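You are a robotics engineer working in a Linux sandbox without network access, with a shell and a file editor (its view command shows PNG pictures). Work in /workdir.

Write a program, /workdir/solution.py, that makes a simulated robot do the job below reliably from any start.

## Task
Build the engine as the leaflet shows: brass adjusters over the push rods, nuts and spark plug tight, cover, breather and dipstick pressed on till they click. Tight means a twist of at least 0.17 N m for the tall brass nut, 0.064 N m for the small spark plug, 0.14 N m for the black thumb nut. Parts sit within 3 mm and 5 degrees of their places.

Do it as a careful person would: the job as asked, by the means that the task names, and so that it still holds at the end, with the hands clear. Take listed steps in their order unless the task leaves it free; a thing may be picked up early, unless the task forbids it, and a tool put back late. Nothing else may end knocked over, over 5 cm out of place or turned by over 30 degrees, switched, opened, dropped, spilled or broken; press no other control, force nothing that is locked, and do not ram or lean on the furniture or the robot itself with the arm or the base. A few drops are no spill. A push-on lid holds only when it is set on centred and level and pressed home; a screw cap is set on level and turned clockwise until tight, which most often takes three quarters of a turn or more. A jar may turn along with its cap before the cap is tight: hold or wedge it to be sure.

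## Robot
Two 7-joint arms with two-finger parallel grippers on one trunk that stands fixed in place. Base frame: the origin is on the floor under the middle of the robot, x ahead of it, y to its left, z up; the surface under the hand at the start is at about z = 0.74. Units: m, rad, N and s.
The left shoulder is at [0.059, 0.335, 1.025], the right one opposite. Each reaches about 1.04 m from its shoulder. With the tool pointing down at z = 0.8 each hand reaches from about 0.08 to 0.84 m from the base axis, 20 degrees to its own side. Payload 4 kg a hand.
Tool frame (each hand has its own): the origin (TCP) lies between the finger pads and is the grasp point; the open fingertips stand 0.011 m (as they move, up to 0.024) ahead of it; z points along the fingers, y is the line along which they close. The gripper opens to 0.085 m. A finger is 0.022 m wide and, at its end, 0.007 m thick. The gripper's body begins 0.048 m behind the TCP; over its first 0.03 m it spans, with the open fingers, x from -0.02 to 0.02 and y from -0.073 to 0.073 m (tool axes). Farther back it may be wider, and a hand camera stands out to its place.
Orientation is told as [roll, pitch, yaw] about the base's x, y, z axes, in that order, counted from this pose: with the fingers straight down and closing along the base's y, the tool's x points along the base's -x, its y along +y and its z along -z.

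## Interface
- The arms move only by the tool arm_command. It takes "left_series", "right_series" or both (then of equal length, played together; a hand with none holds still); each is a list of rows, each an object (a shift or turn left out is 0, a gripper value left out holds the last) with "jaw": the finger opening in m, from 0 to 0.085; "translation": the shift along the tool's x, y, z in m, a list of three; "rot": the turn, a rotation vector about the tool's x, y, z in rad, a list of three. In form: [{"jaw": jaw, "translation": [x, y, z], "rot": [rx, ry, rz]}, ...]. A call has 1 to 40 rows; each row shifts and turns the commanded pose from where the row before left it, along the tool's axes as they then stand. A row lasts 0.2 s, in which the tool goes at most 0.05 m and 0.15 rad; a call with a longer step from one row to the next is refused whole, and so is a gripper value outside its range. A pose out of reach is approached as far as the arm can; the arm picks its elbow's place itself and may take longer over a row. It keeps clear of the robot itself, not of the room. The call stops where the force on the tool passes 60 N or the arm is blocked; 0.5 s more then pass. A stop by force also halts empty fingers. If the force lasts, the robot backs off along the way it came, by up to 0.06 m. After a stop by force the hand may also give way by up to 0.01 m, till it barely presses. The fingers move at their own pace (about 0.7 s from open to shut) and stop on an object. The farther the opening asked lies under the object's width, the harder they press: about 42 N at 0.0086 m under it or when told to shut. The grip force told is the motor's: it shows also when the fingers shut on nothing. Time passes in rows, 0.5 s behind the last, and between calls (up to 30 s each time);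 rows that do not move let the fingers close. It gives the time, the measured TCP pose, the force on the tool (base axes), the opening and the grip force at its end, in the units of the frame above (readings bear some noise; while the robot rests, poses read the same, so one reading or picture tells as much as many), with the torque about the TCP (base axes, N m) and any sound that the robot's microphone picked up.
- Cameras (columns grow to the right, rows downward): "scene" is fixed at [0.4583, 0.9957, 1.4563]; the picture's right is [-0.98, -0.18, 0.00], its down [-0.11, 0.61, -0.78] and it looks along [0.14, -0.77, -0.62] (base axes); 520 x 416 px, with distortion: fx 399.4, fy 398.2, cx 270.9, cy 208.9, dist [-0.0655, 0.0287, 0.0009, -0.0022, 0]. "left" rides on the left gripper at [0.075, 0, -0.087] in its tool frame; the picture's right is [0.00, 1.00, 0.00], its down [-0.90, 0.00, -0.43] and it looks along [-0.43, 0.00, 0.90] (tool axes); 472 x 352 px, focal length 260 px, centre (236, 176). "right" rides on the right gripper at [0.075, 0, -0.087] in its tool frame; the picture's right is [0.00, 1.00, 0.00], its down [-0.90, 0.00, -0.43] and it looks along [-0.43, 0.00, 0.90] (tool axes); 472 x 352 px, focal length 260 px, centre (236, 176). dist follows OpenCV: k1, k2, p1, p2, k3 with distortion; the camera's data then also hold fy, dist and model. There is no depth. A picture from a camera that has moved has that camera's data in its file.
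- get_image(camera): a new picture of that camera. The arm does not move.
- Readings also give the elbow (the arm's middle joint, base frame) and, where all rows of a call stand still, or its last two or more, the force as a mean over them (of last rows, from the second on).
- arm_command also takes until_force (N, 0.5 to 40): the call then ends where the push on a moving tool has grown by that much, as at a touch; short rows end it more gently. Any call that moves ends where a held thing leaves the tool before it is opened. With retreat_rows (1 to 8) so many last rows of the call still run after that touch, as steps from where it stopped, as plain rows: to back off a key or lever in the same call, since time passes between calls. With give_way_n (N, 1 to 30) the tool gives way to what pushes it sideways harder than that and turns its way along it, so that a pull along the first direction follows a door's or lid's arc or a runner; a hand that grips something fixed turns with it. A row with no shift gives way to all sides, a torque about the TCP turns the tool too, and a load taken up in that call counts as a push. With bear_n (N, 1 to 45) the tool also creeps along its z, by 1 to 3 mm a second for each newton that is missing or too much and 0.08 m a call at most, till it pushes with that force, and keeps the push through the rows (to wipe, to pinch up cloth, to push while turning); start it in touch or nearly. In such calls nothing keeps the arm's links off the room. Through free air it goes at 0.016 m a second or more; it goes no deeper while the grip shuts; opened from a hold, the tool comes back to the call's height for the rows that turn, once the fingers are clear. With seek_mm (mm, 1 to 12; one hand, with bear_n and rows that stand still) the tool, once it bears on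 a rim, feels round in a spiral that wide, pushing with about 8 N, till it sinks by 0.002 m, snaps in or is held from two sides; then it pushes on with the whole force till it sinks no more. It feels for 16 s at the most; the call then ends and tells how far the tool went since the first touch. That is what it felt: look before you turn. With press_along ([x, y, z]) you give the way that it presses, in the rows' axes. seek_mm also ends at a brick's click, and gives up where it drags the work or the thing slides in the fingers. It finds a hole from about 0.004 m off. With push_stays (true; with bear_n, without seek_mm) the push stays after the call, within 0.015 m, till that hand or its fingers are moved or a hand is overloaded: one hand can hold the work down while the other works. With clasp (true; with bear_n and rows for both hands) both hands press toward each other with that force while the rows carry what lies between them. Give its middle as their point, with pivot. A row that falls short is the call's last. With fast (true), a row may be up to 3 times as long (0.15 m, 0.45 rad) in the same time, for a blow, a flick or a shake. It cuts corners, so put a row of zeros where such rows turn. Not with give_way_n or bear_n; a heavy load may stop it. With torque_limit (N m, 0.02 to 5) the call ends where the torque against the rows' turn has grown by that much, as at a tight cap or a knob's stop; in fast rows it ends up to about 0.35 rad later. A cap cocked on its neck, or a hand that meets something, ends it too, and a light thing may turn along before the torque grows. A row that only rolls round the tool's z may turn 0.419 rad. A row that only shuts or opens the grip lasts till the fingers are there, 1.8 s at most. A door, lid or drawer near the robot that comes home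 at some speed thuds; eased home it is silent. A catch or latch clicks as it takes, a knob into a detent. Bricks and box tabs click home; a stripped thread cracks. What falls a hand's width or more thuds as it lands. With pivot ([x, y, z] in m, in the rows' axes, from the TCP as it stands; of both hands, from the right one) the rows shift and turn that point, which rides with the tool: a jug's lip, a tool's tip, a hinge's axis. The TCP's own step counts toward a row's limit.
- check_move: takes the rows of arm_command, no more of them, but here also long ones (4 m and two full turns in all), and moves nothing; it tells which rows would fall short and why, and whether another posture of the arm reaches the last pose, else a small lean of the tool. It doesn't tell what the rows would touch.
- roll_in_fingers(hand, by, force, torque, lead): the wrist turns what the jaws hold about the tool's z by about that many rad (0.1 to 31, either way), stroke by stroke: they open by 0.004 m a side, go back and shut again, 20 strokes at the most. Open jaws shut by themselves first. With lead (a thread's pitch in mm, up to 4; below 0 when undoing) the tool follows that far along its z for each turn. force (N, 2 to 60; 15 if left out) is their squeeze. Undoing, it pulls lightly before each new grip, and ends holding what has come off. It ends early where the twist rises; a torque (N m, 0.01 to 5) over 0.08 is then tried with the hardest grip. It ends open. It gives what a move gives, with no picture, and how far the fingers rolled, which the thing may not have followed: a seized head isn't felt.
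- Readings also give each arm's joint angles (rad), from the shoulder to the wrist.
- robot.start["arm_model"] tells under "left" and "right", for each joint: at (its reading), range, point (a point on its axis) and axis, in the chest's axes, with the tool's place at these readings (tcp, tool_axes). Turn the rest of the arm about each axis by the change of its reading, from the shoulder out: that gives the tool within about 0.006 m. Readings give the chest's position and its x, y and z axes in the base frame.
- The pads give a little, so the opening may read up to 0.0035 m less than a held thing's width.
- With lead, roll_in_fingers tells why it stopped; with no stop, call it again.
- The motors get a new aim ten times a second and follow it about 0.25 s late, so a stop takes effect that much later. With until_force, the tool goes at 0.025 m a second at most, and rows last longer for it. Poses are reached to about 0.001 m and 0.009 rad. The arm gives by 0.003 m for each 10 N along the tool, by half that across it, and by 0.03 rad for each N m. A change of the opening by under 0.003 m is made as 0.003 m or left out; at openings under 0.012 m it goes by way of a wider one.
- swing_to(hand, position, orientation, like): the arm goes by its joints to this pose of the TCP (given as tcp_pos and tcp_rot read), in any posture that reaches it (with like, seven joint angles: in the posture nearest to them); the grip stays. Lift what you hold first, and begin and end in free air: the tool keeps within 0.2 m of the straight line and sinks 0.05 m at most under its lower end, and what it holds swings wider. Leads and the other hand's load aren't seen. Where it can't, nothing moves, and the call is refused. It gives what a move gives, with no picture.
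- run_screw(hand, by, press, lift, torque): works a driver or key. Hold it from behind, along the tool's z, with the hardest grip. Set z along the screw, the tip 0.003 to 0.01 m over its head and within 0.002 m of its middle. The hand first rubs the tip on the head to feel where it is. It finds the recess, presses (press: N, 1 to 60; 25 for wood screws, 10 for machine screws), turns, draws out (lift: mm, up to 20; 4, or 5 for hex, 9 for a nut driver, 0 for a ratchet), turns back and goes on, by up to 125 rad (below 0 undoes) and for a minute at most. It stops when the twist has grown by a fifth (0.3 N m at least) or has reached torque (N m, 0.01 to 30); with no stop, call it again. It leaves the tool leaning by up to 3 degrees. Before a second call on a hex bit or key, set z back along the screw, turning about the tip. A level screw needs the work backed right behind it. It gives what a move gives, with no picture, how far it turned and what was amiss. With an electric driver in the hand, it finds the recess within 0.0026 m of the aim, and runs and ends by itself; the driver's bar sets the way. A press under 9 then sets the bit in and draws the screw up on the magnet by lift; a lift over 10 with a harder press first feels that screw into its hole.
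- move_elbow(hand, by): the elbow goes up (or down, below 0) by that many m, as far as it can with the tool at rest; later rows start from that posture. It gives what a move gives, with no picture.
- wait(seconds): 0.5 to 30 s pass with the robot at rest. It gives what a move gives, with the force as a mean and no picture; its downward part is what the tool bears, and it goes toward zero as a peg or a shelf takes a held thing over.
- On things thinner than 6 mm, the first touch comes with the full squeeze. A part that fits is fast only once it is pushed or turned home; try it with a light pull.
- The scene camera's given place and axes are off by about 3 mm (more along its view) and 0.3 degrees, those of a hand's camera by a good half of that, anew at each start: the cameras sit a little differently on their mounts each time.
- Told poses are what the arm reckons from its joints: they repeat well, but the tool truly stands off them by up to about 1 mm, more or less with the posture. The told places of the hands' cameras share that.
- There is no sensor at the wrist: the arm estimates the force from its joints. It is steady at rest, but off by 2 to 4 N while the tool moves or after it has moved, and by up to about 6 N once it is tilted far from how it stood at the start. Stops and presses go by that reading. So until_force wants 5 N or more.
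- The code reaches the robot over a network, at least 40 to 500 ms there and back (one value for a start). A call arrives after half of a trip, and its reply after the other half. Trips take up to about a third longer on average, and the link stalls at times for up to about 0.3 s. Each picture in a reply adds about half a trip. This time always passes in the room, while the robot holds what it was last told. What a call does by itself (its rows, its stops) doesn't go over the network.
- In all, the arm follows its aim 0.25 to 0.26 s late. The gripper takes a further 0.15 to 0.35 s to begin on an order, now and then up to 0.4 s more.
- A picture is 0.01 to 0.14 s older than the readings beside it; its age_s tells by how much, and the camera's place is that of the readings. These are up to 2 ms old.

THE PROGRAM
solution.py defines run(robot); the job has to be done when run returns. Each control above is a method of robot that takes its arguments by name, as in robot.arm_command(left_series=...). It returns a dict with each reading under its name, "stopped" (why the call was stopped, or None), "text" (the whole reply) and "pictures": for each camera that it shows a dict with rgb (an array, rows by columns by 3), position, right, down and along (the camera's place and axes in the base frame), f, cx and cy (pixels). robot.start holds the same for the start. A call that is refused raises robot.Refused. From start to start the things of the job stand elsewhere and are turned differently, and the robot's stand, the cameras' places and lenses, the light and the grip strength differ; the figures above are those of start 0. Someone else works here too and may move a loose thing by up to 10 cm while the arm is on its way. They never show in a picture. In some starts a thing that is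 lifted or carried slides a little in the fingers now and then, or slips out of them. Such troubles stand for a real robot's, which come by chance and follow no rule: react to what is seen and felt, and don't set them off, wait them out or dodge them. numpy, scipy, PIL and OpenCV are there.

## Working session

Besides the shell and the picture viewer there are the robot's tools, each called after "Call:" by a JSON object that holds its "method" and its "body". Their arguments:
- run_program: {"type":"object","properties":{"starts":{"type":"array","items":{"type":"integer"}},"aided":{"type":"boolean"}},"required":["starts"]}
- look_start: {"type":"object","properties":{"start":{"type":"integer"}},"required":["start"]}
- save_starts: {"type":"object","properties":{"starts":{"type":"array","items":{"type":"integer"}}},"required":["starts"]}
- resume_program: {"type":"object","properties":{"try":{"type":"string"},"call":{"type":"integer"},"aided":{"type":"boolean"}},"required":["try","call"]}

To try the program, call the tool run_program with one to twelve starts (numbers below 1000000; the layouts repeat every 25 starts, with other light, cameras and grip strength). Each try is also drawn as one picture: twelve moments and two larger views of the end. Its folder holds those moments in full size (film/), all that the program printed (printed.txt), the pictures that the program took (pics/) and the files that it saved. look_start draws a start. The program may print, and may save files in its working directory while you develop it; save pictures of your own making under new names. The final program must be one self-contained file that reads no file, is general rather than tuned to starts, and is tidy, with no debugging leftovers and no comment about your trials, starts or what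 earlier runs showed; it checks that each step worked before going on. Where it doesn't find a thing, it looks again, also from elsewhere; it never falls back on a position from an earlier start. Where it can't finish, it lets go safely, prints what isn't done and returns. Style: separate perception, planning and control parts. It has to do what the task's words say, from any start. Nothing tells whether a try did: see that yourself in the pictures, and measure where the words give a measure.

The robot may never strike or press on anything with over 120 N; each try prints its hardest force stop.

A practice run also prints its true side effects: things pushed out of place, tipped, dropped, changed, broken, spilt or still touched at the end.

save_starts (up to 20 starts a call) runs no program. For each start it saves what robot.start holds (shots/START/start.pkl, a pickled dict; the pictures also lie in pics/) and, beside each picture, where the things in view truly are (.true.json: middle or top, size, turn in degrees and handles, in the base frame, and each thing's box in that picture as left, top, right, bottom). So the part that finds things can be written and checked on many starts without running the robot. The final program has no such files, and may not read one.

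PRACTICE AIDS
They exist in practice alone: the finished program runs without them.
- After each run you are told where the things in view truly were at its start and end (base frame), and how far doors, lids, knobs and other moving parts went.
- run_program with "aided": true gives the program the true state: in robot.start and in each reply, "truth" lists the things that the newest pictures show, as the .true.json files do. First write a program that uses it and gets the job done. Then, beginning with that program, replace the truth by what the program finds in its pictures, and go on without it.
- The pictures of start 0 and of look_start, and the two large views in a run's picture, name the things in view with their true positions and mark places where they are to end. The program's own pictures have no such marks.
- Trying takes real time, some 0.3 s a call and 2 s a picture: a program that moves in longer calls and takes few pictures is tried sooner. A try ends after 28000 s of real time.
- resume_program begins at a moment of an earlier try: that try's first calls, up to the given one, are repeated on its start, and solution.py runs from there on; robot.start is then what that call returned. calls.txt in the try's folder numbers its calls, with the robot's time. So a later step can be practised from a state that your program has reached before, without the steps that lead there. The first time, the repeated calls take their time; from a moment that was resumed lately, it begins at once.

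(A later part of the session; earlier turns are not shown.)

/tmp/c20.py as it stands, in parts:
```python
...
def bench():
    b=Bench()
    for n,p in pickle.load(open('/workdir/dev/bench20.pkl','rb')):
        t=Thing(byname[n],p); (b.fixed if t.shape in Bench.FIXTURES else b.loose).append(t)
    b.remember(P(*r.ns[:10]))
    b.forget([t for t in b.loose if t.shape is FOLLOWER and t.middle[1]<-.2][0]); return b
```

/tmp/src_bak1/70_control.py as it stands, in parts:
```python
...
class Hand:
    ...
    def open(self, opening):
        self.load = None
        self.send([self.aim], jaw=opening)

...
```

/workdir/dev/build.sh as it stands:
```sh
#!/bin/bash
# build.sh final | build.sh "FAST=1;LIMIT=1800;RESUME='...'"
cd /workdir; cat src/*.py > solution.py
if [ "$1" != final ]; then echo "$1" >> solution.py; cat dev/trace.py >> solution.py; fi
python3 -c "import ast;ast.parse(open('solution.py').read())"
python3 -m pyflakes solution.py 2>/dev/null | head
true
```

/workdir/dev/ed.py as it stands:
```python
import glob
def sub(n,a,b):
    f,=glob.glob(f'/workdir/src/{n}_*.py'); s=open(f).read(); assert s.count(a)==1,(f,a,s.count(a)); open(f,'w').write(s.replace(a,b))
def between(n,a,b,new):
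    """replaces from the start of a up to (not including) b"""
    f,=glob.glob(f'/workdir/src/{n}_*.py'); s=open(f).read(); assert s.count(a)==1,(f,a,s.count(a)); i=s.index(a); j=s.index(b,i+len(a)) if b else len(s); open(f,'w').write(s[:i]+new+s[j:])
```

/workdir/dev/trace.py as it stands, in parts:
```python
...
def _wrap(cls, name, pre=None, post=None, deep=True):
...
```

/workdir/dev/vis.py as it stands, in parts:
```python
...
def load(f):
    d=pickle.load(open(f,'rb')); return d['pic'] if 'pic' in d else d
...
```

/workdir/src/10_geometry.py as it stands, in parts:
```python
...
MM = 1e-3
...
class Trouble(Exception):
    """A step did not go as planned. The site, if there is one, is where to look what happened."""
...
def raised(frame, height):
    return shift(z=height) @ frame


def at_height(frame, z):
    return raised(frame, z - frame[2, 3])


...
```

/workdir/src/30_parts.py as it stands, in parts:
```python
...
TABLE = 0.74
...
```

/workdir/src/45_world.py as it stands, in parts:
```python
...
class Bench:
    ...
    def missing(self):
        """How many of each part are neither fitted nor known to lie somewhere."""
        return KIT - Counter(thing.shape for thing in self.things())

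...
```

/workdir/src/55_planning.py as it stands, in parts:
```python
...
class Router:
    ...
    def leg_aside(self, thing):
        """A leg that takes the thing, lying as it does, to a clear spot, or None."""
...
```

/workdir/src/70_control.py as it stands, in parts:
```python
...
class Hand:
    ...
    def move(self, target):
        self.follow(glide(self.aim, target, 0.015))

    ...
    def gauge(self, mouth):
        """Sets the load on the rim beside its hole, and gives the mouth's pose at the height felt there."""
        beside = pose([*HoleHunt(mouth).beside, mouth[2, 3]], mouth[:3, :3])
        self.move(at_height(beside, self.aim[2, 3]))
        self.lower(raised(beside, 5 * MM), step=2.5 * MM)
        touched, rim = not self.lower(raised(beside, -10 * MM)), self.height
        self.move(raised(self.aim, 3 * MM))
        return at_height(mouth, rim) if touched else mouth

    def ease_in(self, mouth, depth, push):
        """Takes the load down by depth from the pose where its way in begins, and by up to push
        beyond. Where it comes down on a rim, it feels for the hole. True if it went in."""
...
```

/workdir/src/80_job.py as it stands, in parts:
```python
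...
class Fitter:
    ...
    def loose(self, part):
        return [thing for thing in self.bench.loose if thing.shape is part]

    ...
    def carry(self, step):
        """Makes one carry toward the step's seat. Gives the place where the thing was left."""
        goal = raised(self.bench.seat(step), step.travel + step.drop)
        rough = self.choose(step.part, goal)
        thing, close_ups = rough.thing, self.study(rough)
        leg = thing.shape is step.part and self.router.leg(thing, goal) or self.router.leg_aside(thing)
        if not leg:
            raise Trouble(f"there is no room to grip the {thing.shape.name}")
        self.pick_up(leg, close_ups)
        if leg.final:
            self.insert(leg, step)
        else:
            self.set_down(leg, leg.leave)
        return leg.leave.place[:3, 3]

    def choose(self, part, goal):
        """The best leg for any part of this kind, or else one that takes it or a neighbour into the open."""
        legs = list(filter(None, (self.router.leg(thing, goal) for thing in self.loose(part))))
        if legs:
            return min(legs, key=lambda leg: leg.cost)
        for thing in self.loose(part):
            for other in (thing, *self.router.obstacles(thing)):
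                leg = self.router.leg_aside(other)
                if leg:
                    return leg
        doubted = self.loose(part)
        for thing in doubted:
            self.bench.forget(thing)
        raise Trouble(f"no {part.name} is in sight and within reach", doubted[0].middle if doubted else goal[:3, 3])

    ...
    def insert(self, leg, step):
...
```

```bash
cd /workdir; sed -n 1,290p src/55_planning.py
```

```text
# --- Room for the gripper ---

@lru_cache(maxsize=None)
def gripper_points(opening_mm):
    """Points over the pads, and over the rest of the gripper; its back is left out."""
    def spread(solids, spacing):
        samples = [solid.face_samples(spacing * MM) for solid in solids]
        return np.vstack([points[normals[:, 2] > -0.5] for points, normals in samples])
    pads = [solid for solid in fingers(opening_mm).solids if solid.corners[:, 2].max() > 0]
    links = [solid for solid in fingers(opening_mm).solids if solid not in pads]
    return spread(pads, 3), np.vstack([spread(links, 7), spread(HAND_BODY, 12)])


def whole_gripper(opening):
    return np.vstack(gripper_points(round(opening / MM)))


class Room:
    """Grades the room that the gripper has between things: 0 none, 1 tight, 2 fair, 3 ample."""

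    PLAYS = np.array([0, 5, 9, 14]) * MM
    COSTS = np.array([math.inf, 2.5, 0.7, 0])
    ARM_RADIUS = 0.05

    def __init__(self, things):
        self.tight, self.fair, self.ample = (HeightMap(things, margin * MM) for margin in (1, 4, 8))
        self.for_arm = HeightMap(things, self.ARM_RADIUS)

    def _points(self, width):
        """The gripper as it is just before it closes on this width, but reaching as deep as after."""
        opening = width + self.PLAYS[1]
        return [points + UP * (fingertip(width) - fingertip(opening))
                for points in gripper_points(round(opening / MM))]

    def grades(self, tools, width):
        pads, rest = self._points(width)
        grades = np.zeros(len(tools), int)
        for grade, (for_pads, for_rest, headroom) in enumerate(
                ((self.tight, self.fair, 3), (self.fair, self.ample, 3), (self.ample, self.ample, 12))):
            for heights, points, least in ((for_pads, pads, 0.4), (for_rest, rest, headroom)):
                left = np.flatnonzero(grades == grade)
                grades[left[heights.clearance(tools[left], points) < least * MM]] -= 10
            grades[grades == grade] += 1
        return grades % 10

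    def arm_costs(self, hand, tools):
        """Infinite where the forearm would touch something, and dear where it comes close."""
        points = hand.kinematics.forearms(tools)
        clearance = (points[..., 2] - self.for_arm.under(points)).min(1) - self.ARM_RADIUS
        return np.where(clearance > 0, 2.0 * (clearance < 0.02), math.inf)

    def headroom(self, tool, width):
        """How far the gripper can go down from this pose."""
        pads, rest = self._points(width)
        return min(self.tight.clearance(tool, pads)[0], self.fair.clearance(tool, rest)[0] - 2 * MM)


# --- Which hand takes a part how, and where to ---

APPROACH, SHORT_APPROACH = 0.07, 0.035  # the straight way down to a part, and back up


@dataclass
class Grip:
    """A part's pose, the same turned by its symmetry to suit a hold, and the opening to come and go with."""
    resting: np.ndarray
    place: np.ndarray
    opening: float


@dataclass
class Leg:
    """One carry of a thing, to its seat if final, or else to a spot on the mat."""
    thing: Thing
    hand: "Hand"
    hold: Hold
    take: Grip
    leave: Grip
    final: bool
    cost: float


class Grips:
    """The best grip on a part at each of some poses, for each hand and each of the holds."""

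    def __init__(self, part, holds, places, room, hands, tilt_cost=0.5):
        self.holds, self.hold_costs = holds, np.array([hold.cost for hold in holds])
        self.places = np.array(places)[:, None] @ part.symmetries
        tools = self.places[:, :, None] @ np.array([hold.tool for hold in self.holds])
        usable = (np.abs(tools[..., 2, 1]) < 0.22) & (tools[..., 2, 2] < 0.05)
        costs = np.full((len(hands), *usable.shape), math.inf)
        for hand, table in zip(hands, costs):
            table[usable] = (hand_costs(hand, tools[usable]) + room.arm_costs(hand, tools[usable])
                             + tilt_cost * tilt_costs(tools[usable]))
        widths = np.broadcast_to([hold.width for hold in self.holds], usable.shape)
        self.grades = np.zeros(usable.shape, int)
        for width in {hold.width for hold in self.holds}:
            chosen = np.isfinite(costs).any(0) & (widths == width)
            self.grades[chosen] = room.grades(tools[chosen], width)
        costs = np.moveaxis(costs + Room.COSTS[self.grades], 0, 2)
        self.turns, self.costs = costs.argmin(1), costs.min(1)

    def grip(self, place, hand, hold):
        best = self.turns[place, hand, hold]
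        play = min(Room.PLAYS[self.grades[place, best, hold]], self.holds[hold].play)
        return Grip(self.places[place, 0], self.places[place, best], self.holds[hold].width + play)


def tilt_costs(tools):
    """Steep fingers are better, and so is a steep view."""
    fingers_tilt = np.arccos(np.clip(-tools[:, 2, 2], -1, 1))
    camera_tilt = np.arccos(np.clip(-tools[:, 2, :3] @ CAMERA_MOUNT[:3, 2], -1, 1))
    return (fingers_tilt / (40 * DEG)) ** 2 + (camera_tilt / (60 * DEG)) ** 2


def hand_costs(hand, tools, approach=APPROACH):
    """What it costs the hand to come down to each pose: strain, turning, and earlier failures there."""
    ease = np.minimum(hand.kinematics.ease(tools), hand.kinematics.ease(raised(tools, approach)))
    costs = np.where(ease > 0.05, 3 * (1 - ease) ** 2, math.inf) + 0.1 * angles_to(tools, hand.aim)
    for failed in hand.failures:
        near = np.linalg.norm(tools[:, :3, 3] - failed[:3, 3], axis=1) < 0.03
        costs += 2 * (near & (angles_to(tools, failed) < 0.4))
    return costs


def angles_to(frames, other):
    return np.arccos(np.clip((np.sum(frames[:, :3, :3] * other[:3, :3], (1, 2)) - 1) / 2, -1, 1))


def free_spots(things, count=3):
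    """Clear places on the mat, apart from each other, that both arms can get to."""
    handy = np.array([0.44, 0.0, TABLE])
    spots = handy + grid((0.12, 0.34), 0.02)
    room = np.min([thing.distance(spots + UP * 5 * MM) for thing in things], 0)
    worth = np.minimum(room, 0.09) - 0.1 * np.linalg.norm(spots - handy, axis=1)
    chosen = []
    for _ in range(count):
        chosen.append(spots[worth.argmax()])
        worth[np.linalg.norm(spots - chosen[-1], axis=1) < 0.12] = -1
    return chosen


def rough_holds(thing):
    """Holds across the thing as it lies, from any side, good enough for shifting it."""
    points, found = apply(thing.pose, thing.shape.skin) - thing.middle, []
    for yaw in np.arange(24) * 15:
        along, across = (points @ turn(z=yaw * DEG)[:3, :2]).T
        low, high = np.percentile(across[np.abs(along) < 12 * MM], (0, 100))
        width = 3 * math.ceil((high - low) / (3 * MM))
        centre = apply(turn(z=yaw * DEG), [0, (low + high) / 2, 0]) + thing.middle
        for pitch, lift in itertools.product(either_way(0, 15, 30, 45), (1.5, 7.5)):
            depth = (-points[:, 2].min() / MM - lift - 11 * abs(math.sin(pitch * DEG))) / math.cos(pitch * DEG)
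            if depth > -2 and width < 78:
                hold, = holds(centre / MM, width, ((0, min(depth, 10)),), (yaw,), (pitch,))
                found.append(Hold(inverse(thing.pose) @ hold.tool, apply(inverse(thing.pose), centre),
                                  hold.width, hold.play, 0.1 * lift, rough=True))
    return found


class Router:
    """Plans how a part gets to its seat: in one carry, or with new grips at spots on the mat."""

    REGRIP = 2.5

    def __init__(self, bench, hands):
        self.bench, self.hands = bench, hands

    def leg(self, thing, goal):
        """The first leg of the cheapest way for the thing to the goal, or None."""
        part, things = thing.shape, self.bench.things(without=thing)
        room = self._room(part, things)
        at_home = any(gap(home, thing.pose)[0] < 0.012 for home in self._homes(part))
        taking = Grips(part, HOLDS[part], [thing.pose], room if at_home else Room(things), self.hands)
        if np.isinf(taking.costs.min()):
            return None
        seating = Grips(part, HOLDS[part], [goal], room, self.hands, tilt_cost=1.0)
        seating.costs[..., [hold.rough for hold in HOLDS[part]]] = math.inf
        direct = self._cheapest(thing, taking, seating, final=True)
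        if direct and direct.cost < taking.costs.min() + seating.costs.min() + self.REGRIP:
            return direct
        resting = Grips(part, HOLDS[part], self._places(part, part.rests_from(thing.pose), things), room, self.hands)
        onward = seating.costs[0]
        for _ in range(3):
            remaining = (resting.costs + resting.hold_costs + onward).min((1, 2)) + self.REGRIP
            onward = np.minimum(onward, (resting.costs + remaining[:, None, None]).min(0))
        indirect = self._cheapest(thing, taking, resting, remaining[:, None, None])
        return min(filter(None, (direct, indirect)), key=lambda leg: leg.cost, default=None)

    def leg_aside(self, thing):
        """A leg that takes the thing, lying as it does, to a clear spot, or None."""
        part, room = thing.shape, Room(self.bench.things(without=thing))
        places = self._places(part, [nearest_attitude(part.rests, thing.pose)], self.bench.things())
        for choice in filter(None, (HOLDS[part], rough_holds(thing))) if part not in GASKETS else ():
            leg = self._cheapest(thing, Grips(part, choice, [thing.pose], room, self.hands),
                                 Grips(part, choice, places, room, self.hands))
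            if leg:
                return leg
        return None

    def refuge(self, leg):
        """Where to leave a thing that cannot go on: at a clear spot, or else where it came from."""
        part, things = leg.thing.shape, self.bench.things()
        places = self._places(part, [nearest_attitude(part.rests, leg.take.resting)], things)
        grips = Grips(part, [leg.hold], places, self._room(part, things), [leg.hand])
        if np.isinf(grips.costs.min()):
            return leg.take
        return grips.grip(grips.costs.argmin(), 0, 0)

    def obstacles(self, thing):
        """The loose things that keep the gripper from its best grip on the thing, the worst first."""
        grips = Grips(thing.shape, HOLDS[thing.shape], [thing.pose], Room(self.bench.fixed), self.hands)
        _, hand, hold = np.unravel_index((grips.costs + grips.hold_costs).argmin(), grips.costs.shape)
        grip = grips.grip(0, hand, hold)
        gripper = apply(grip.place @ grips.holds[hold].tool, whole_gripper(grip.opening))
        gaps = {other: other.distance(gripper).min() for other in self.bench.loose if other is not thing}
        return sorted((other for other in gaps if gaps[other] < 0.015), key=gaps.get)

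    def _homes(self, part):
        """Where a gasket lay at first. Its rest, which it mostly hides, is known to leave room there."""
        return [thing.pose for thing in self.bench.at_first.things if thing.shape is part and part in GASKETS]

    @staticmethod
    def _room(part, things):
        return Room([thing for thing in things if part not in GASKETS or thing.shape is not GASKET_REST])

    def _places(self, part, rests, things):
        return self._homes(part) + [shift(*spot) @ turn(z=yaw) @ rest for spot in free_spots(things) for rest in rests
                                    for yaw in np.arange(12 if part.can_turn(rest) else 1) * math.pi / 6]

    def _cheapest(self, thing, taking, leaving, remaining=0.0, final=False):
        costs = taking.costs + taking.hold_costs + leaving.costs + remaining
        place, hand, hold = np.unravel_index(costs.argmin(), costs.shape)
        if np.isinf(costs.min()):
            return None
        return Leg(thing, self.hands[hand], taking.holds[hold], taking.grip(0, hand, hold),
                   leaving.grip(place, hand, hold), final, costs.min())


def upright_tools(point):
    """Poses with the fingers straight down at this point, all round."""
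    return np.array([tool_pose(point, yaw) for yaw in np.arange(24) * math.pi / 12])


def screwing_grip(thing, seat, room, hands):
    """A hand, a pose and an opening for turning the thing, with room all round down to its seat."""
    options = []
    for hold in filter(lambda hold: np.allclose(hold.tool[:2, 2:], 0), HOLDS[thing.shape]):
        tools = upright_tools(thing.pose[:3, 3] + hold.tool[:3, 3])
        lowest = raised(tools, seat[2, 3] - thing.pose[2, 3] - 1.5 * MM)
        crowding = 5 * np.mean(room.grades(lowest, hold.width + 7 * MM) == 0)
        for hand in hands:
            costs = hand_costs(hand, tools, SHORT_APPROACH) + 0.5 * np.abs(hand.kinematics.solve(tools)[0][:, 6])
            options.append((costs.min() + hold.cost + 4 * crowding, hand, tools[costs.argmin()], hold.width + 10 * MM))
    return best_option(options, f"turn the {thing.shape.name}")


def pressing_pose(thing, room, hands):
    """A hand and a pose with its closed fingertips on the middle of the thing's top."""
    top = thing.pose[:3, 3] + UP * thing.shape.hull[:, 2].max()
    tools = upright_tools(top + UP * fingertip(0))
    crowding = Room.COSTS[room.grades(raised(tools, -5 * MM), 0)]
    costs = [hand_costs(hand, tools, SHORT_APPROACH) + crowding for hand in hands]
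    return best_option([(cost.min(), hand, tools[cost.argmin()]) for hand, cost in zip(hands, costs)],
                       f"press on the {thing.shape.name}")


def best_option(options, purpose):
    cost, *choice = min(options, key=lambda option: option[0])
    if np.isinf(cost):
        raise Trouble(f"no hand has room to {purpose}")
    return choice


# --- Where to look from, and how to get there ---

TRAVEL_FLOOR, TRAVEL_MARGIN = TABLE + 0.06, 0.015


def viewpoint(hands, things, screens, target, distance, yaw, slant):
    """A hand and a pose, clear of the things, that show the target past the screens: from about
    this far, with about this yaw of the tool and this angle of the view from the vertical."""
    wishes = np.array(list(itertools.product(np.arange(-12, 12) * 15 * DEG, np.array([-30, -15, 0, 15, 30, 45]) * DEG,
                                             (1, 1.25, 1.5))))
    tools = []
    for turned, slanted, stretch in wishes:
        facing = tool_pose((0, 0, 0), yaw + turned, 25 * DEG - slanted)
        tools.append(shift(*target - apply(facing @ CAMERA_MOUNT, [0, 0, distance * stretch])) @ facing)
    tools = np.array(tools)
```

```bash
cd /workdir; for f in $(grep -l "rim off \(5\.\|10\.\|11\.\|3\.5\)" runs/*/log.txt); do echo $f; grep -B3 -A5 "rim off \(5\.\|10\.\|11\.\|3\.5\)" $f | grep -v "_tap\|  !" | cut -c1-170; done | head -70; ls runs/061_start20/pics | tr '\n' ' '
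```

```text
runs/040_start107/log.txt
  76   179   insert 
  79   184    sight_load -> 0.49/1.00 mid [-0.1 -0.  -0. ] turn [ 0.  0. -0.] T[0.1 0.2 0.1] tilt 0/0
  79   184    drift -> crankcase [0.  0.  0.4] -0.10deg
  84   191    gauge -> rim off 11.2
  84   191    ease_in mouth [526.6 90.1 871.7]105/0 depth 15.0
  88   196     _feel_for_hole first [-0.   0.6  0.3]
--
 170   350   insert 
 173   353    sight_load -> 0.47/1.00 mid [-0.2 -0.  -0.1] turn [-0.  0. -0.] T[-0.1 -1.4 -0.3] tilt 1/0
 173   353    drift -> crankcase [-0.2 -0.7 -0.2] -0.11deg
 178   361    gauge -> rim off 10.7
 178   361    ease_in mouth [526.6 88.4 871.0]105/0 depth 15.3
 181   365     _feel_for_hole first [0.1 0.2 1.2]
--
 263   518   insert 
 266   522    sight_load -> 0.57/1.00 mid [-1.  -0.   0.1] turn [-0.  0.  0.] T[-0.3 -0.8 -1.1] tilt 1/0
 266   522    drift -> crankcase [-0.5  0.4  0.4] 0.03deg
 270   528    gauge -> rim off 10.9
 270   528    ease_in mouth [525.9 91.3 871.7]-75/0 depth 15.3
 274   533     _feel_for_hole first [0.5 0.3 0. ]
--
 355   683   insert 
 358   688    sight_load -> 0.52/1.00 mid [-0.2 -0.  -0. ] turn [ 0. -0. -0.] T[-0.2 -0.1 -0.8] tilt 0/0
 358   688    drift -> crankcase [-0.5  0.1 -0.2] -0.04deg
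 363   695    gauge -> rim off 11.2
 363   695    ease_in mouth [526.2 89.5 871.1]-75/0 depth 15.0
 367   701     _feel_for_hole first [-0.3 -0.2 -1.2]
 372   711    ease_in -> True at [ 0.4 -0.1] rel bottom 0.9
runs/046_start0/log.txt
 108   239   insert 
 111   243    sight_load -> 0.46/1.00 mid [ 1.  -0.  -0.1] turn [0. 0. 0.] T[-0.2 -0.   6.4] tilt 0/0
 111   243    drift -> crankcase [-0.7  0.3  0.7] -0.05deg
 115   249    gauge -> rim off 5.4
 115   249    ease_in mouth [517.3 108.2 863.6]-165/30 depth 10.2
 118   254    ease_in -> True at [ 0.8 -0.1] rel bottom -0.7
 121   257   drift -> crankcase [-0.6  0.3  0.7] -0.01deg
 121   257   sight_at -> cam follower 0.61 (0.38/1.00) off [-0.5 0.2 0.8](0.0 -0.1 -0.0) T[-0.4 -0.3  0.8] tilt 1/0
 121   257  is_in_place -> True
runs/060_start20/log.txt
 213   492   insert 
 216   496    sight_load -> 0.63/0.91 mid [ 1.1 -0.   0.2] turn [-0. -0. -0.] T[-1.2 -1.2  3.3] tilt 4/0
 216   496    drift -> crankcase [-0.9 -0.2  0.3] 0.03deg
 220   502    gauge -> rim off 3.5
 220   502    ease_in mouth [512.9 25.7 850.5]-135/75 depth 9.0
 224   508     _feel_for_hole first [ 0.1 -0.  -0.5]
runs/061_start20/log.txt
 149   352   insert 
 152   357    sight_load -> 0.46/0.54 mid [-1.3 -0.  -0.1] turn [-0.  0.  0.] T[-0.   0.4  0.1] tilt 0/0
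 152   357    drift -> crankcase [-0.1 -0.5  0.6] -0.06deg
 157   366    gauge -> rim off 11.1
 157   366    ease_in mouth [519.9 58.9 869.7]-165/15 depth 9.0
 161   372     _feel_for_hole first [-0.   0.3  0.1]
--
 243   532   insert 
 246   535    sight_load -> 0.37/0.69 mid [-0.4 -0.  -0.3] turn [0. 0. 0.] T[0.4 1.  0.2] tilt 0/0
 246   535    drift -> crankcase [-1.3 -0.6 -0.2] -0.09deg
 251   543    gauge -> rim off 10.4
 251   543    ease_in mouth [518.5 58.8 868.3]-165/15 depth 9.0
 254   547     _feel_for_hole first [ 0.3 -0.8  1.3]
000_left.json 000_left.png 000_right.json 000_right.png 000_scene.json 000_scene.png 007_right.json 007_right.png 011_right.json 011_right.png 016_right.json 016_right.png 019_right.json 019_right.png 026_left.json 026_left.png 031_left.json 031_left.png 034_left.json 034_left.png 038_left.json 038_left.png 041_left.json 041_left.png 045_left.json 045_left.png 053_right.json 053_right.png 059_left.json 059_left.png 063_left.json 063_left.png 067_left.json 067_left.png 074_right.json 074_right.png 077_right.json 077_right.png 083_left.json 083_left.png 087_left.json 087_left.png 103_right.json 103_right.png 109_left.json 109_left.png 115_right.json 115_right.png 118_right.json 118_right.png 121_right.json 121_right.png 125_right.json 125_right.png 128_right.json 128_right.png 134_left.json 134_left.png 138_left.json 138_left.png 141_left.json 141_left.png 145_left.json 145_left.png 148_left.json 148_left.png 151_left.json 151_left.png 157_right.json 157_right.png 163_left.json 163_left.png 166_left.json 166_left.png 172_right.json 172_right.png 175_right.json 175_right.png 184_right.json 184_right.png 273_left.json 273_left.png 277_left.json 277_left.png 285_left.json 285_left.png 340_left.json 340_left.png 346_right.json 346_right.png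 352_left.json 352_left.png 357_right.json 357_right.png 360_right.json 360_right.png 366_left.json 366_left.png 371_right.json 371_right.png 374_right.json 374_right.png 380_left.json 380_left.png 385_right.json 385_right.png 388_right.json 388_right.png 391_right.json 391_right.png 397_left.json 397_left.png 400_left.json 400_left.png 405_right.json 405_right.png 410_left.json 410_left.png 413_left.json 413_left.png 417_left.json 417_left.png 420_left.json 420_left.png 423_left.json 423_left.png 426_left.json 426_left.png 429_left.json 429_left.png 432_left.json 432_left.png 435_left.json 435_left.png 438_left.json 438_left.png 442_left.json 442_left.png 447_right.json 447_right.png 450_right.json 450_right.png 453_right.json 453_right.png 456_right.json 456_right.png 461_left.json 461_left.png 465_left.json 465_left.png 468_left.json 468_left.png 471_left.json 471_left.png 474_left.json 474_left.png 477_left.json 477_left.png 
```

```bash
cd /workdir; python3 - <<'EOF'
import cv2,numpy as np
fs=['157_right','163_left','166_left','346_right','352_left','374_right']
im=[cv2.resize(cv2.imread(f'runs/061_start20/pics/{f}.png')[56:296,96:376],None,fx=1.6,fy=1.6,interpolation=cv2.INTER_CUBIC) for f in fs]
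cv2.imwrite('/tmp/s.png',np.vstack([np.hstack(im[:3]),np.hstack(im[3:])]))
EOF
sed -n 1,60p src/35_steps.py; grep -n "FOLLOWER\b" -A8 src/30_parts.py | head -40; grep -n "^CRANKCASE" -A32 src/30_parts.py
```

```text
# --- How each part can be held, and the steps of the leaflet ---

@dataclass(eq=False)
class Hold:
    """The tool's pose and the pinched point in a part's frame, and the opening on it; the jaws
    may open wider by play. A rough hold is good only for shifting the part. In a grazing one
    the fingertips have to touch what the part lies on. The fingers may have to reach in along
    their length for the last bit of the way."""
    tool: np.ndarray
    point: np.ndarray
    width: float
    play: float
    cost: float
    rough: bool = False
    grazing: bool = False
    reach_in: float = 0.0

    def entry(self, tool):
        """Where the way straight down ends, on the way to this pose of the tool."""
        return tool @ shift(z=-self.reach_in)


def holds(point, width, bites, yaws=(0,), pitches=(0,), play=14, cost=0.0, **traits):
    """Holds about a point of a part, in mm and degrees. Each bite tells how far that point
    lies aside of the pads' middle and how far behind their tips."""
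    deepest = max(depth for _, depth in bites)
    return [Hold(tool_pose(np.array(point) * MM, yaw * DEG, pitch * DEG)
                 @ shift(aside * MM, 0, depth * MM - fingertip(width * MM)),
                 np.array(point) * MM, width * MM, play * MM, cost + 0.06 * abs(aside) + 0.2 * (deepest - depth),
                 **traits)
            for aside, depth in bites for yaw in yaws for pitch in pitches]


def either_way(*angles):
    return sorted({sign * angle for angle in angles for sign in (1, -1)})


def corner_holds(webs, z, pitch, cost, **traits):
    """Rough holds with the corners of the pads, down to z, on webs of a plate."""
    return [hold for x, y, width, yaw in webs
            for hold in holds((x, y, z), width, ((math.copysign(11, pitch), 0),), (yaw, yaw - 180), (pitch,),
                              cost=cost + width / 40, rough=True, **traits)]


BITES = ((0, 7), (5, 7), (-5, 7), (0, 4), (6, 2.5), (-6, 2.5))
EDGE_BITES = [(aside, 1) for aside in either_way(8, 9, 10)]  # for what stands close to a wall
SLANTS = either_way(0, 15, 30, 45, 60, 75, 90)
ANY_SLANT = SLANTS + either_way(105, 120, 135)
# The webs of a plate as x, y, width and yaw: beside its window, and between its bore and its edges.
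WEBS = ((-55.6, 0, 8.9, 90), (-27.7, 0, 14, 90), (33.3, 0, 25.3, 90), (0, 36.3, 31.3, 0), (0, -36.3, 31.3, 0))
# A gasket is held between its window and its edge. Off a bare top, only the pads' corners can pinch it.
GASKET_HOLDS = (
    holds((-55.6, 0, 0), 8.9, ((0, 5.5),), (90, -90), play=6)
    + holds((-55.6, 0, 0), 8.9, ((5, 5.5), (-5, 5.5)), (90, -90), play=6, cost=0.7)
    + corner_holds(WEBS, 0.6, 48, 3, play=6, grazing=True) + corner_holds(WEBS, 0.6, 38, 5, play=6, grazing=True))
HOLDS = {
    FOLLOWER: (holds((0, 0, 23), 11.8, BITES, pitches=SLANTS)
               + holds((0, 0, 23), 11.8, EDGE_BITES, pitches=either_way(0, 15, 30), cost=3, rough=True)),
116:FOLLOWER = Part(
117-    "cam follower",
118-    rod(11.6, (0, 10), colour="metal", edges=""), rod(11.6, (10, 27), colour="metal", edges="s"),
119-    rod(11, (27, 28), colour="metal", edges="t"),
120-    spacing=1, symmetry=ROUND, reversible=True, attitudes=(UPRIGHT, LYING))
121-BASE_GASKET = plate("base gasket", 1.5, "yellow")
122-HEAD_GASKET = plate("head gasket", 1.5, "copper")
123-BARREL = plate("barrel", 56, "black", hole(44.5, 56), hole(44.5, 0, frame=UPSIDE_DOWN), *cut_outs(0, frame=UPSIDE_DOWN),
124-               reversible=True, attitudes=ON_ANY_SIDE[:4])
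86:CRANKCASE = Part(
87-    "crankcase",
88-    Solid((-79, 70), (-143, 124), (0, 6), colour="red", edges="tb"),
89-    Solid((-78, -68), (-62, 62), (5, 6.2), edges=""), Solid((-60, -54), (-107, -93), (14, 30), edges=""),
90-    Solid((-68, 54.5), (-62, 62), (6, 70), 12, edges=""),
91-    *[Solid((54, 56.3), (y - 1.5, y + 1.5), (6, 53), edges="") for y in (-45, -15, 15, 45)],
92-    Solid((-54, 54), (-128, -50), (6, 46), 12, edges=""),
93-    flange((70, 80), colour="metal", edges="t"),
94-    rod(40.5, (80, 117), edges="ts"),
95-    rod(73.5, (-101.7, -77.7), 0, 46.7, colour="black", frame=ALONG_Y),
96-    rod(20, (-110, -62), 0, 46.7, edges="", frame=ALONG_Y),
97-    rod(19.8, (46, 94.7), *OIL_TUBE, edges="ts"), hole(10.7, 94.7, *OIL_TUBE),
98-    rod(18, (46, 68), *NIPPLE, edges="ts"), rod(9.6, (68, 80), *NIPPLE, edges=""),
99-    *[hole(10.7, 80, -43, y) for y in VALVE_LINES],
100-    *[rod(11, (6, 12), x, y, edges="") for x in (-69, 60) for y in (-133, 114)],
101-    *[rod(5.5, (80, 177), x, y, edges="ts") for x, y in STUDS], spacing=3)
102-SOCKETS = [(105, 20, 12.3, 14), (63, 20, 12.3, 14), (21, 18, 10.5, 17),  # y, outside, inside, top
103-           (-21, 14.5, 6.5, 33), (-63, 14.5, 6.5, 33), (-105, 20, 11.5, 51)]
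104-RACK = Part(
105-    "rack", Solid((-20.2, 20.2), (-124, 124), (0, 3.5), colour="slate", edges="t"),
106-    *[rod(outside, (3.5, top), 0, y, edges="ts" if top > 20 else "") for y, outside, _, top in SOCKETS],
107-    *[hole(inside, top, 0, y) for y, _, inside, top in SOCKETS], spacing=2.5)
108-GASKET_REST = Part(
109-    "gasket rest", Solid((-24, 24), (-126, 126), (0, 2), colour="wood", edges="t"),
110-    *[Solid((-45, 45), (y - 4, y + 4), (2, 12), colour="wood", edges="t") for y in (-97, -39, 39, 97)],
111-    spacing=4, symmetry=2)
112-LEAFLET = Part(
113-    "leaflet", Solid((0, 304), (-213, 213), (-2, 0), colour="white", edges="t", frame=turn(y=-60 * DEG)),
114-    Solid((5, 200), (-215, 215), (0, 8), edges=""), spacing=8)
115-
116-FOLLOWER = Part(
117-    "cam follower",
118-    rod(11.6, (0, 10), colour="metal", edges=""), rod(11.6, (10, 27), colour="metal", edges="s"),
```

View /tmp/s.png

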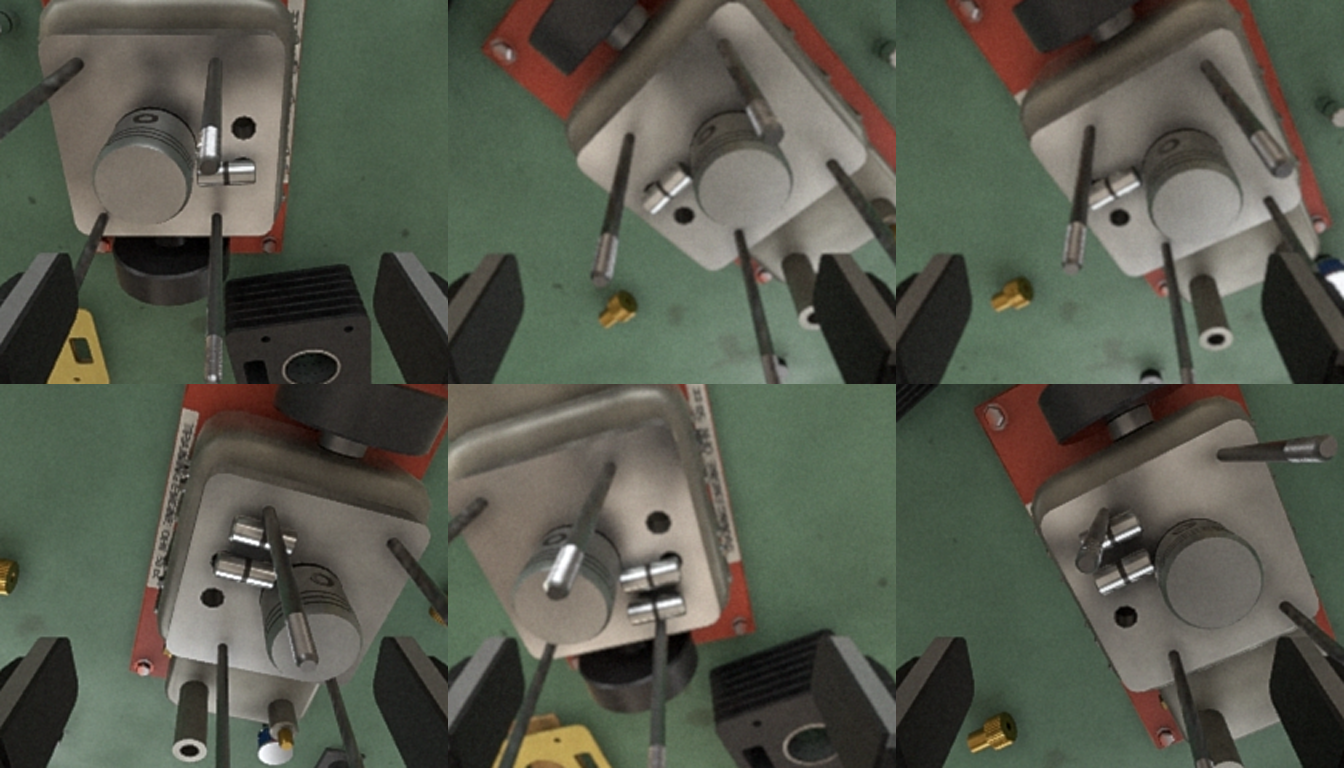

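```bash
cd /workdir; python3 - <<'EOF'
import sys; sys.path.insert(0,'dev')
from ed import *
sub(80,'''        """The best leg for any part of this kind, or else one that takes it or a neighbour into the open."""
        legs = list(filter(None, (self.router.leg(thing, goal) for thing in self.loose(part))))
        if legs:
            return min(legs, key=lambda leg: leg.cost)
''','''        """The best leg for any part of this kind, or else one that takes it or a neighbour into the open.
        What has fallen onto the engine goes first."""
        for thing in self.bench.loose:
            leg = thing.lowest > TABLE + 0.03 and self.leg_for(thing, part, goal)
            if leg:
                return leg
        legs = list(filter(None, (self.router.leg(thing, goal) for thing in self.loose(part))))
        if legs:
            return min(legs, key=lambda leg: leg.cost)
''')
sub(80,'''        leg = thing.shape is step.part and self.router.leg(thing, goal) or self.router.leg_aside(thing)
''','''        leg = self.leg_for(thing, step.part, goal)
''')
sub(80,'''    def choose(self, part, goal):
''','''    def leg_for(self, thing, part, goal):
        """A leg toward the goal if the thing is the wanted part, or else one aside, or None."""
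        return thing.shape is part and self.router.leg(thing, goal) or self.router.leg_aside(thing)

    def choose(self, part, goal):
''')
sub(70,'''        self.move(raised(self.aim, 3 * MM))
        return at_height(mouth, rim) if touched else mouth
''','''        self.move(raised(self.aim, 3 * MM))
        if rim > mouth[2, 3] + 8 * MM:
            raise Trouble(f"something is in the way of the {self.load.shape.name}", mouth[:3, 3])
        return at_height(mouth, rim) if touched else mouth
''')
EOF
cat > dev/xchg.py <<'EOF'
_wrap(Fitter,'look_for_changes',lambda f:'',lambda r,b,f:'missing %s real %.0f'%([p.name for p in f.bench.missing()],_tm.time()-_S['t0']))
EOF
sed -n 1,94p src/70_control.py; dev/build.sh "FAST=1;STOP=2;LIMIT=900;DROPS=1;WHEN=(30,90);X='xchg'"
```

```text
# =============================================================================
# Control: one arm with its gripper and camera.
# =============================================================================

def rows_through(poses):
    """The rows that take the tool from the first of the poses through the others."""
    steps = [inverse(before) @ after for before, after in zip(poses, poses[1:])]
    return [{"translation": step[:3, 3].tolist(), "rot": rotation_vector(step).tolist()} for step in steps]


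class Hand:
    """Moves one tool through poses of the base frame and keeps its latest readings."""

    ROWS_PER_CALL = 40
    SQUEEZE = 10 * MM
    TOUCH = 5  # N

    def __init__(self, robot, side, sounds):
        self.robot, self.side, self.sounds = robot, side, sounds
        self.kinematics, self.camera = Kinematics(robot.start, side), Camera()
        self.load, self.jaw = None, FULLY_OPEN
        self.failures = []  # poses at which this hand did not succeed
        self.read(robot.start)

    def call(self, control, **arguments):
        try:
            reply = getattr(self.robot, control)(**arguments)
        except self.robot.Refused as refusal:
            raise Trouble(f"{control} was refused: {refusal}") from refusal
        self.sounds.append(str(reply.get("heard", "")))
        return reply

    def read(self, reply):
        def reading(name):
            return np.array(reply[f"{self.side}_{name}"], float)
        facing = Rotation.from_euler("xyz", reading("tcp_rot")).as_matrix()
        self.pose = self.aim = pose(reading("tcp_pos"), facing) @ FINGERS_DOWN
        self.opening = float(reading("grip_width"))
        self.joints = reading("joint angles")
        self.stopped = reply.get("stopped") or ""
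        if self.load and ("left the tool" in self.stopped or self.opening < self.jaw + MM):
            load, self.load = self.load, None
            raise Trouble(f"the {load.shape.name} slipped out", apply(self.pose, load.middle))

    @property
    def height(self):
        return self.pose[2, 3]

    def shot(self):
        return self.call("get_image", camera=self.side)["pictures"][self.side]

    def picture(self):
        return self.camera.picture(self.shot(), self.opening)

    # --- Moves ---

    def send(self, poses, jaw=None, **options):
        """One call through these poses. True if it ran to its end and the tool followed."""
        rows = rows_through([self.aim, *poses])
        if jaw is not None:
            rows[0]["jaw"] = self.jaw = float(np.clip(jaw, 0, FULLY_OPEN))
        self.read(self.call("arm_command", **{f"{self.side}_series": rows}, **options))
        distance, angle = gap(poses[-1], self.pose)
        followed = not self.stopped and distance < 3.5 * MM and angle < 0.05
        if followed:  # the arm lands with some scatter, so its readings count only in part
            self.aim = glide(poses[-1], self.pose, distance / 1.5 + 1e-9, math.inf)[0]
        return followed

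    def can_follow(self, poses):
        chosen = np.linspace(len(poses) - 1, 0, min(len(poses), self.ROWS_PER_CALL)).round().astype(int)[::-1]
        rows = rows_through([self.aim, *(poses[k] for k in chosen)])
        return "fall short" not in self.call("check_move", **{f"{self.side}_series": rows})["text"]

    def follow(self, poses, jaw=None):
        """Goes through free air along these poses and comes to rest at the last."""
        poses = np.array([*poses, poses[-1]])
        for batch in np.array_split(poses, math.ceil(len(poses) / self.ROWS_PER_CALL)):
            if not self.send(batch, jaw):
                distance, angle = gap(batch[-1], self.pose)
                if self.stopped or distance > 15 * MM or angle > 0.1:
                    self.failures.append(poses[-1])
                    raise Trouble(f"the {self.side} arm fell short: {self.stopped or 'out of reach'}")
                self.send(glide(self.aim, batch[-1]) + [batch[-1]])
            jaw = None

    def move(self, target):
        self.follow(glide(self.aim, target, 0.015))

    def rise(self, height=APPROACH):
        """Goes straight up, as far as the arm can."""
        top = raised(self.aim, height)
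        self.send(glide(self.aim, top, 0.012) + [top])
```

Call:
{"method": "run_program", "body": {"starts": [107,20,11], "aided": true}}

```text
start 107: the program ran to its end; ended at 814 s after 405 calls; force stops 0; side effects: none; picture: runs/062_start107/film.png
truly, at the start (base frame, m): cam follower middle [0.804, -0.272, 0.754], turned 62.0 degrees; push rod middle [0.7, -0.241, 0.791], turned -90.0 degrees; cam follower middle [0.523, -0.248, 0.754], turned -83.0 degrees; push rod middle [0.7, -0.283, 0.791], turned -90.0 degrees; yellow base gasket middle [0.7, 0.332, 0.753], turned -88.0 degrees; cylinder barrel middle [0.531, 0.346, 0.768], turned 126.0 degrees; copper head gasket middle [0.698, 0.472, 0.753], turned -95.0 degrees; finned cylinder head middle [0.347, 0.384, 0.774], turned 156.0 degrees; rocker assembly middle [0.471, -0.018, 0.756], turned 65.0 degrees; tall brass nut middle [0.596, -0.179, 0.751], turned 61.0 degrees; tall brass nut middle [0.593, -0.435, 0.751], turned -81.0 degrees; tall brass nut middle [0.368, -0.042, 0.751], turned 168.0 degrees; tall brass nut middle [0.728, -0.019, 0.751], turned -157.0 degrees; small spark plug middle [0.7, -0.199, 0.78], turned -90.0 degrees; black thumb nut middle [0.723, 0.079, 0.747], turned -130.0 degrees; red rocker cover middle [0.539, -0.362, 0.762], turned 174.0 degrees
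truly, at the end (base frame, m): cam follower middle [0.529, 0.102, 0.826], turned -3.0 degrees; push rod middle [0.7, -0.241, 0.791], turned -90.0 degrees; cam follower middle [0.381, 0.06, 0.754], turned -86.0 degrees; push rod middle [0.7, -0.283, 0.791], turned -90.0 degrees; yellow base gasket middle [0.7, 0.332, 0.753], turned -88.0 degrees; cylinder barrel middle [0.531, 0.346, 0.768], turned 126.0 degrees; copper head gasket middle [0.698, 0.472, 0.753], turned -95.0 degrees; finned cylinder head middle [0.347, 0.384, 0.774], turned 156.0 degrees; rocker assembly middle [0.471, -0.018, 0.756], turned 65.0 degrees; tall brass nut middle [0.596, -0.179, 0.751], turned 61.0 degrees; tall brass nut middle [0.593, -0.435, 0.751], turned -81.0 degrees; tall brass nut middle [0.368, -0.042, 0.751], turned 168.0 degrees; tall brass nut middle [0.728, -0.019, 0.751], turned -157.0 degrees; small spark plug middle [0.7, -0.199, 0.78], turned -90.0 degrees; black thumb nut middle [0.723, 0.079, 0.747], turned -130.0 degrees; red rocker cover middle [0.539, -0.362, 0.762], turned 174.0 degrees
cam follower: the cam follower slipped out
cam follower: something is in the way of the cam follower
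cam follower: something is in the way of the cam follower
cam follower: something is in the way of the cam follower
cam follower: something is in the way of the cam follower
cam follower: something is in the way of the cam follower
cam follower: something is in the way of the cam follower
cam follower: something is in the way of the cam follower
cam follower: something is in the way of the cam follower
GIVEN UP the cam follower could not be fitted
Stopped: practice stop. Not done: base gasket.

start 20: the program ran to its end; ended at 854 s after 360 calls; force stops 0; side effects: none; picture: runs/062_start20/film.png
truly, at the start (base frame, m): cam follower middle [0.647, -0.257, 0.754], turned 159.0 degrees; push rod middle [0.7, -0.291, 0.791], turned -90.0 degrees; cam follower middle [0.662, 0.003, 0.754], turned -65.0 degrees; push rod middle [0.7, -0.333, 0.791], turned -90.0 degrees; yellow base gasket middle [0.7, 0.282, 0.753], turned -88.0 degrees; cylinder barrel middle [0.475, 0.249, 0.768], turned 101.0 degrees; copper head gasket middle [0.7, 0.418, 0.753], turned -93.0 degrees; finned cylinder head middle [0.435, 0.471, 0.774], turned 24.0 degrees; rocker assembly middle [0.615, -0.493, 0.756], turned -106.0 degrees; tall brass nut middle [0.798, -0.346, 0.751], turned 54.0 degrees; tall brass nut middle [0.702, 0.035, 0.751], turned 88.0 degrees; tall brass nut middle [0.435, -0.291, 0.751], turned 135.0 degrees; tall brass nut middle [0.387, -0.024, 0.751], turned -179.0 degrees; small spark plug middle [0.7, -0.249, 0.78], turned -90.0 degrees; black thumb nut middle [0.434, -0.185, 0.747], turned -73.0 degrees; red rocker cover middle [0.57, -0.396, 0.762], turned -21.0 degrees
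truly, at the end (base frame, m): cam follower middle [0.538, 0.071, 0.826], turned 75.0 degrees; cam follower middle [0.527, 0.061, 0.817], turned 153.0 degrees; yellow base gasket middle [0.7, 0.282, 0.753], turned -88.0 degrees; cylinder barrel middle [0.475, 0.249, 0.768], turned 101.0 degrees; copper head gasket middle [0.7, 0.418, 0.753], turned -93.0 degrees; finned cylinder head middle [0.435, 0.471, 0.774], turned 24.0 degrees; tall brass nut middle [0.702, 0.035, 0.751], turned 88.0 degrees; tall brass nut middle [0.435, -0.291, 0.751], turned 135.0 degrees; tall brass nut middle [0.387, -0.024, 0.751], turned -179.0 degrees; small spark plug middle [0.7, -0.249, 0.78], turned -90.0 degrees; black thumb nut middle [0.434, -0.185, 0.747], turned -73.0 degrees; red rocker cover middle [0.57, -0.396, 0.762], turned -21.0 degrees; blue breather middle [0.623, -0.131, 0.754], turned -155.0 degrees; yellow dipstick middle [0.601, -0.306, 0.749], turned -22.0 degrees
cam follower: the cam follower slipped out
cam follower: there is no room to grip the cam follower
cam follower: no cam follower is in sight and within reach
Stopped: dev cap reached. Not done: cam follower, base gasket, barrel, head gasket, cylinder head, brass nut, brass nut, brass nut, brass nut, spark plug, push rod, push rod, rocker, thumb nut, rocker cover, dipstick, breather.

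start 11: the program ran to its end; ended at 423 s after 225 calls; force stops 0; side effects: none; picture: runs/062_start11/film.png
truly, at the start (base frame, m): cam follower middle [0.751, 0.214, 0.754], turned -99.0 degrees; push rod middle [0.7, -0.141, 0.791], turned -90.0 degrees; cam follower middle [0.511, -0.174, 0.754], turned 78.0 degrees; push rod middle [0.7, -0.183, 0.791], turned -90.0 degrees; yellow base gasket middle [0.7, 0.432, 0.753], turned -88.0 degrees; cylinder barrel middle [0.385, 0.371, 0.768], turned 118.0 degrees; copper head gasket middle [0.7, 0.568, 0.753], turned -93.0 degrees; finned cylinder head middle [0.483, 0.608, 0.774], turned 63.0 degrees; rocker assembly middle [0.606, -0.031, 0.756], turned 96.0 degrees; tall brass nut middle [0.707, 0.194, 0.751], turned 95.0 degrees; tall brass nut middle [0.644, -0.306, 0.751], turned -162.0 degrees; tall brass nut middle [0.712, 0.137, 0.751], turned 52.0 degrees; tall brass nut middle [0.483, 0.134, 0.752], turned 168.0 degrees; small spark plug middle [0.7, -0.099, 0.78], turned -90.0 degrees; black thumb nut middle [0.479, -0.273, 0.747], turned 22.0 degrees; red rocker cover middle [0.88, -0.069, 0.762], turned -39.0 degrees
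truly, at the end (base frame, m): cam follower middle [0.527, 0.189, 0.817], turned -57.0 degrees; push rod middle [0.7, -0.141, 0.791], turned -90.0 degrees; cam follower middle [0.527, 0.21, 0.817], turned -39.0 degrees; push rod middle [0.7, -0.183, 0.791], turned -90.0 degrees; yellow base gasket middle [0.7, 0.432, 0.753], turned -88.0 degrees; cylinder barrel middle [0.385, 0.371, 0.768], turned 118.0 degrees; copper head gasket middle [0.7, 0.568, 0.753], turned -93.0 degrees; finned cylinder head middle [0.483, 0.608, 0.774], turned 63.0 degrees; rocker assembly middle [0.606, -0.031, 0.756], turned 96.0 degrees; tall brass nut middle [0.707, 0.194, 0.751], turned 95.0 degrees; tall brass nut middle [0.644, -0.306, 0.751], turned -162.0 degrees; tall brass nut middle [0.712, 0.137, 0.751], turned 52.0 degrees; tall brass nut middle [0.483, 0.134, 0.752], turned 168.0 degrees; small spark plug middle [0.7, -0.099, 0.78], turned -90.0 degrees; red rocker cover middle [0.88, -0.069, 0.762], turned -39.0 degrees; yellow dipstick middle [0.596, -0.17, 0.749], turned 143.0 degrees
cam follower: the cam follower slipped out
Stopped: practice stop. Not done: base gasket.
```

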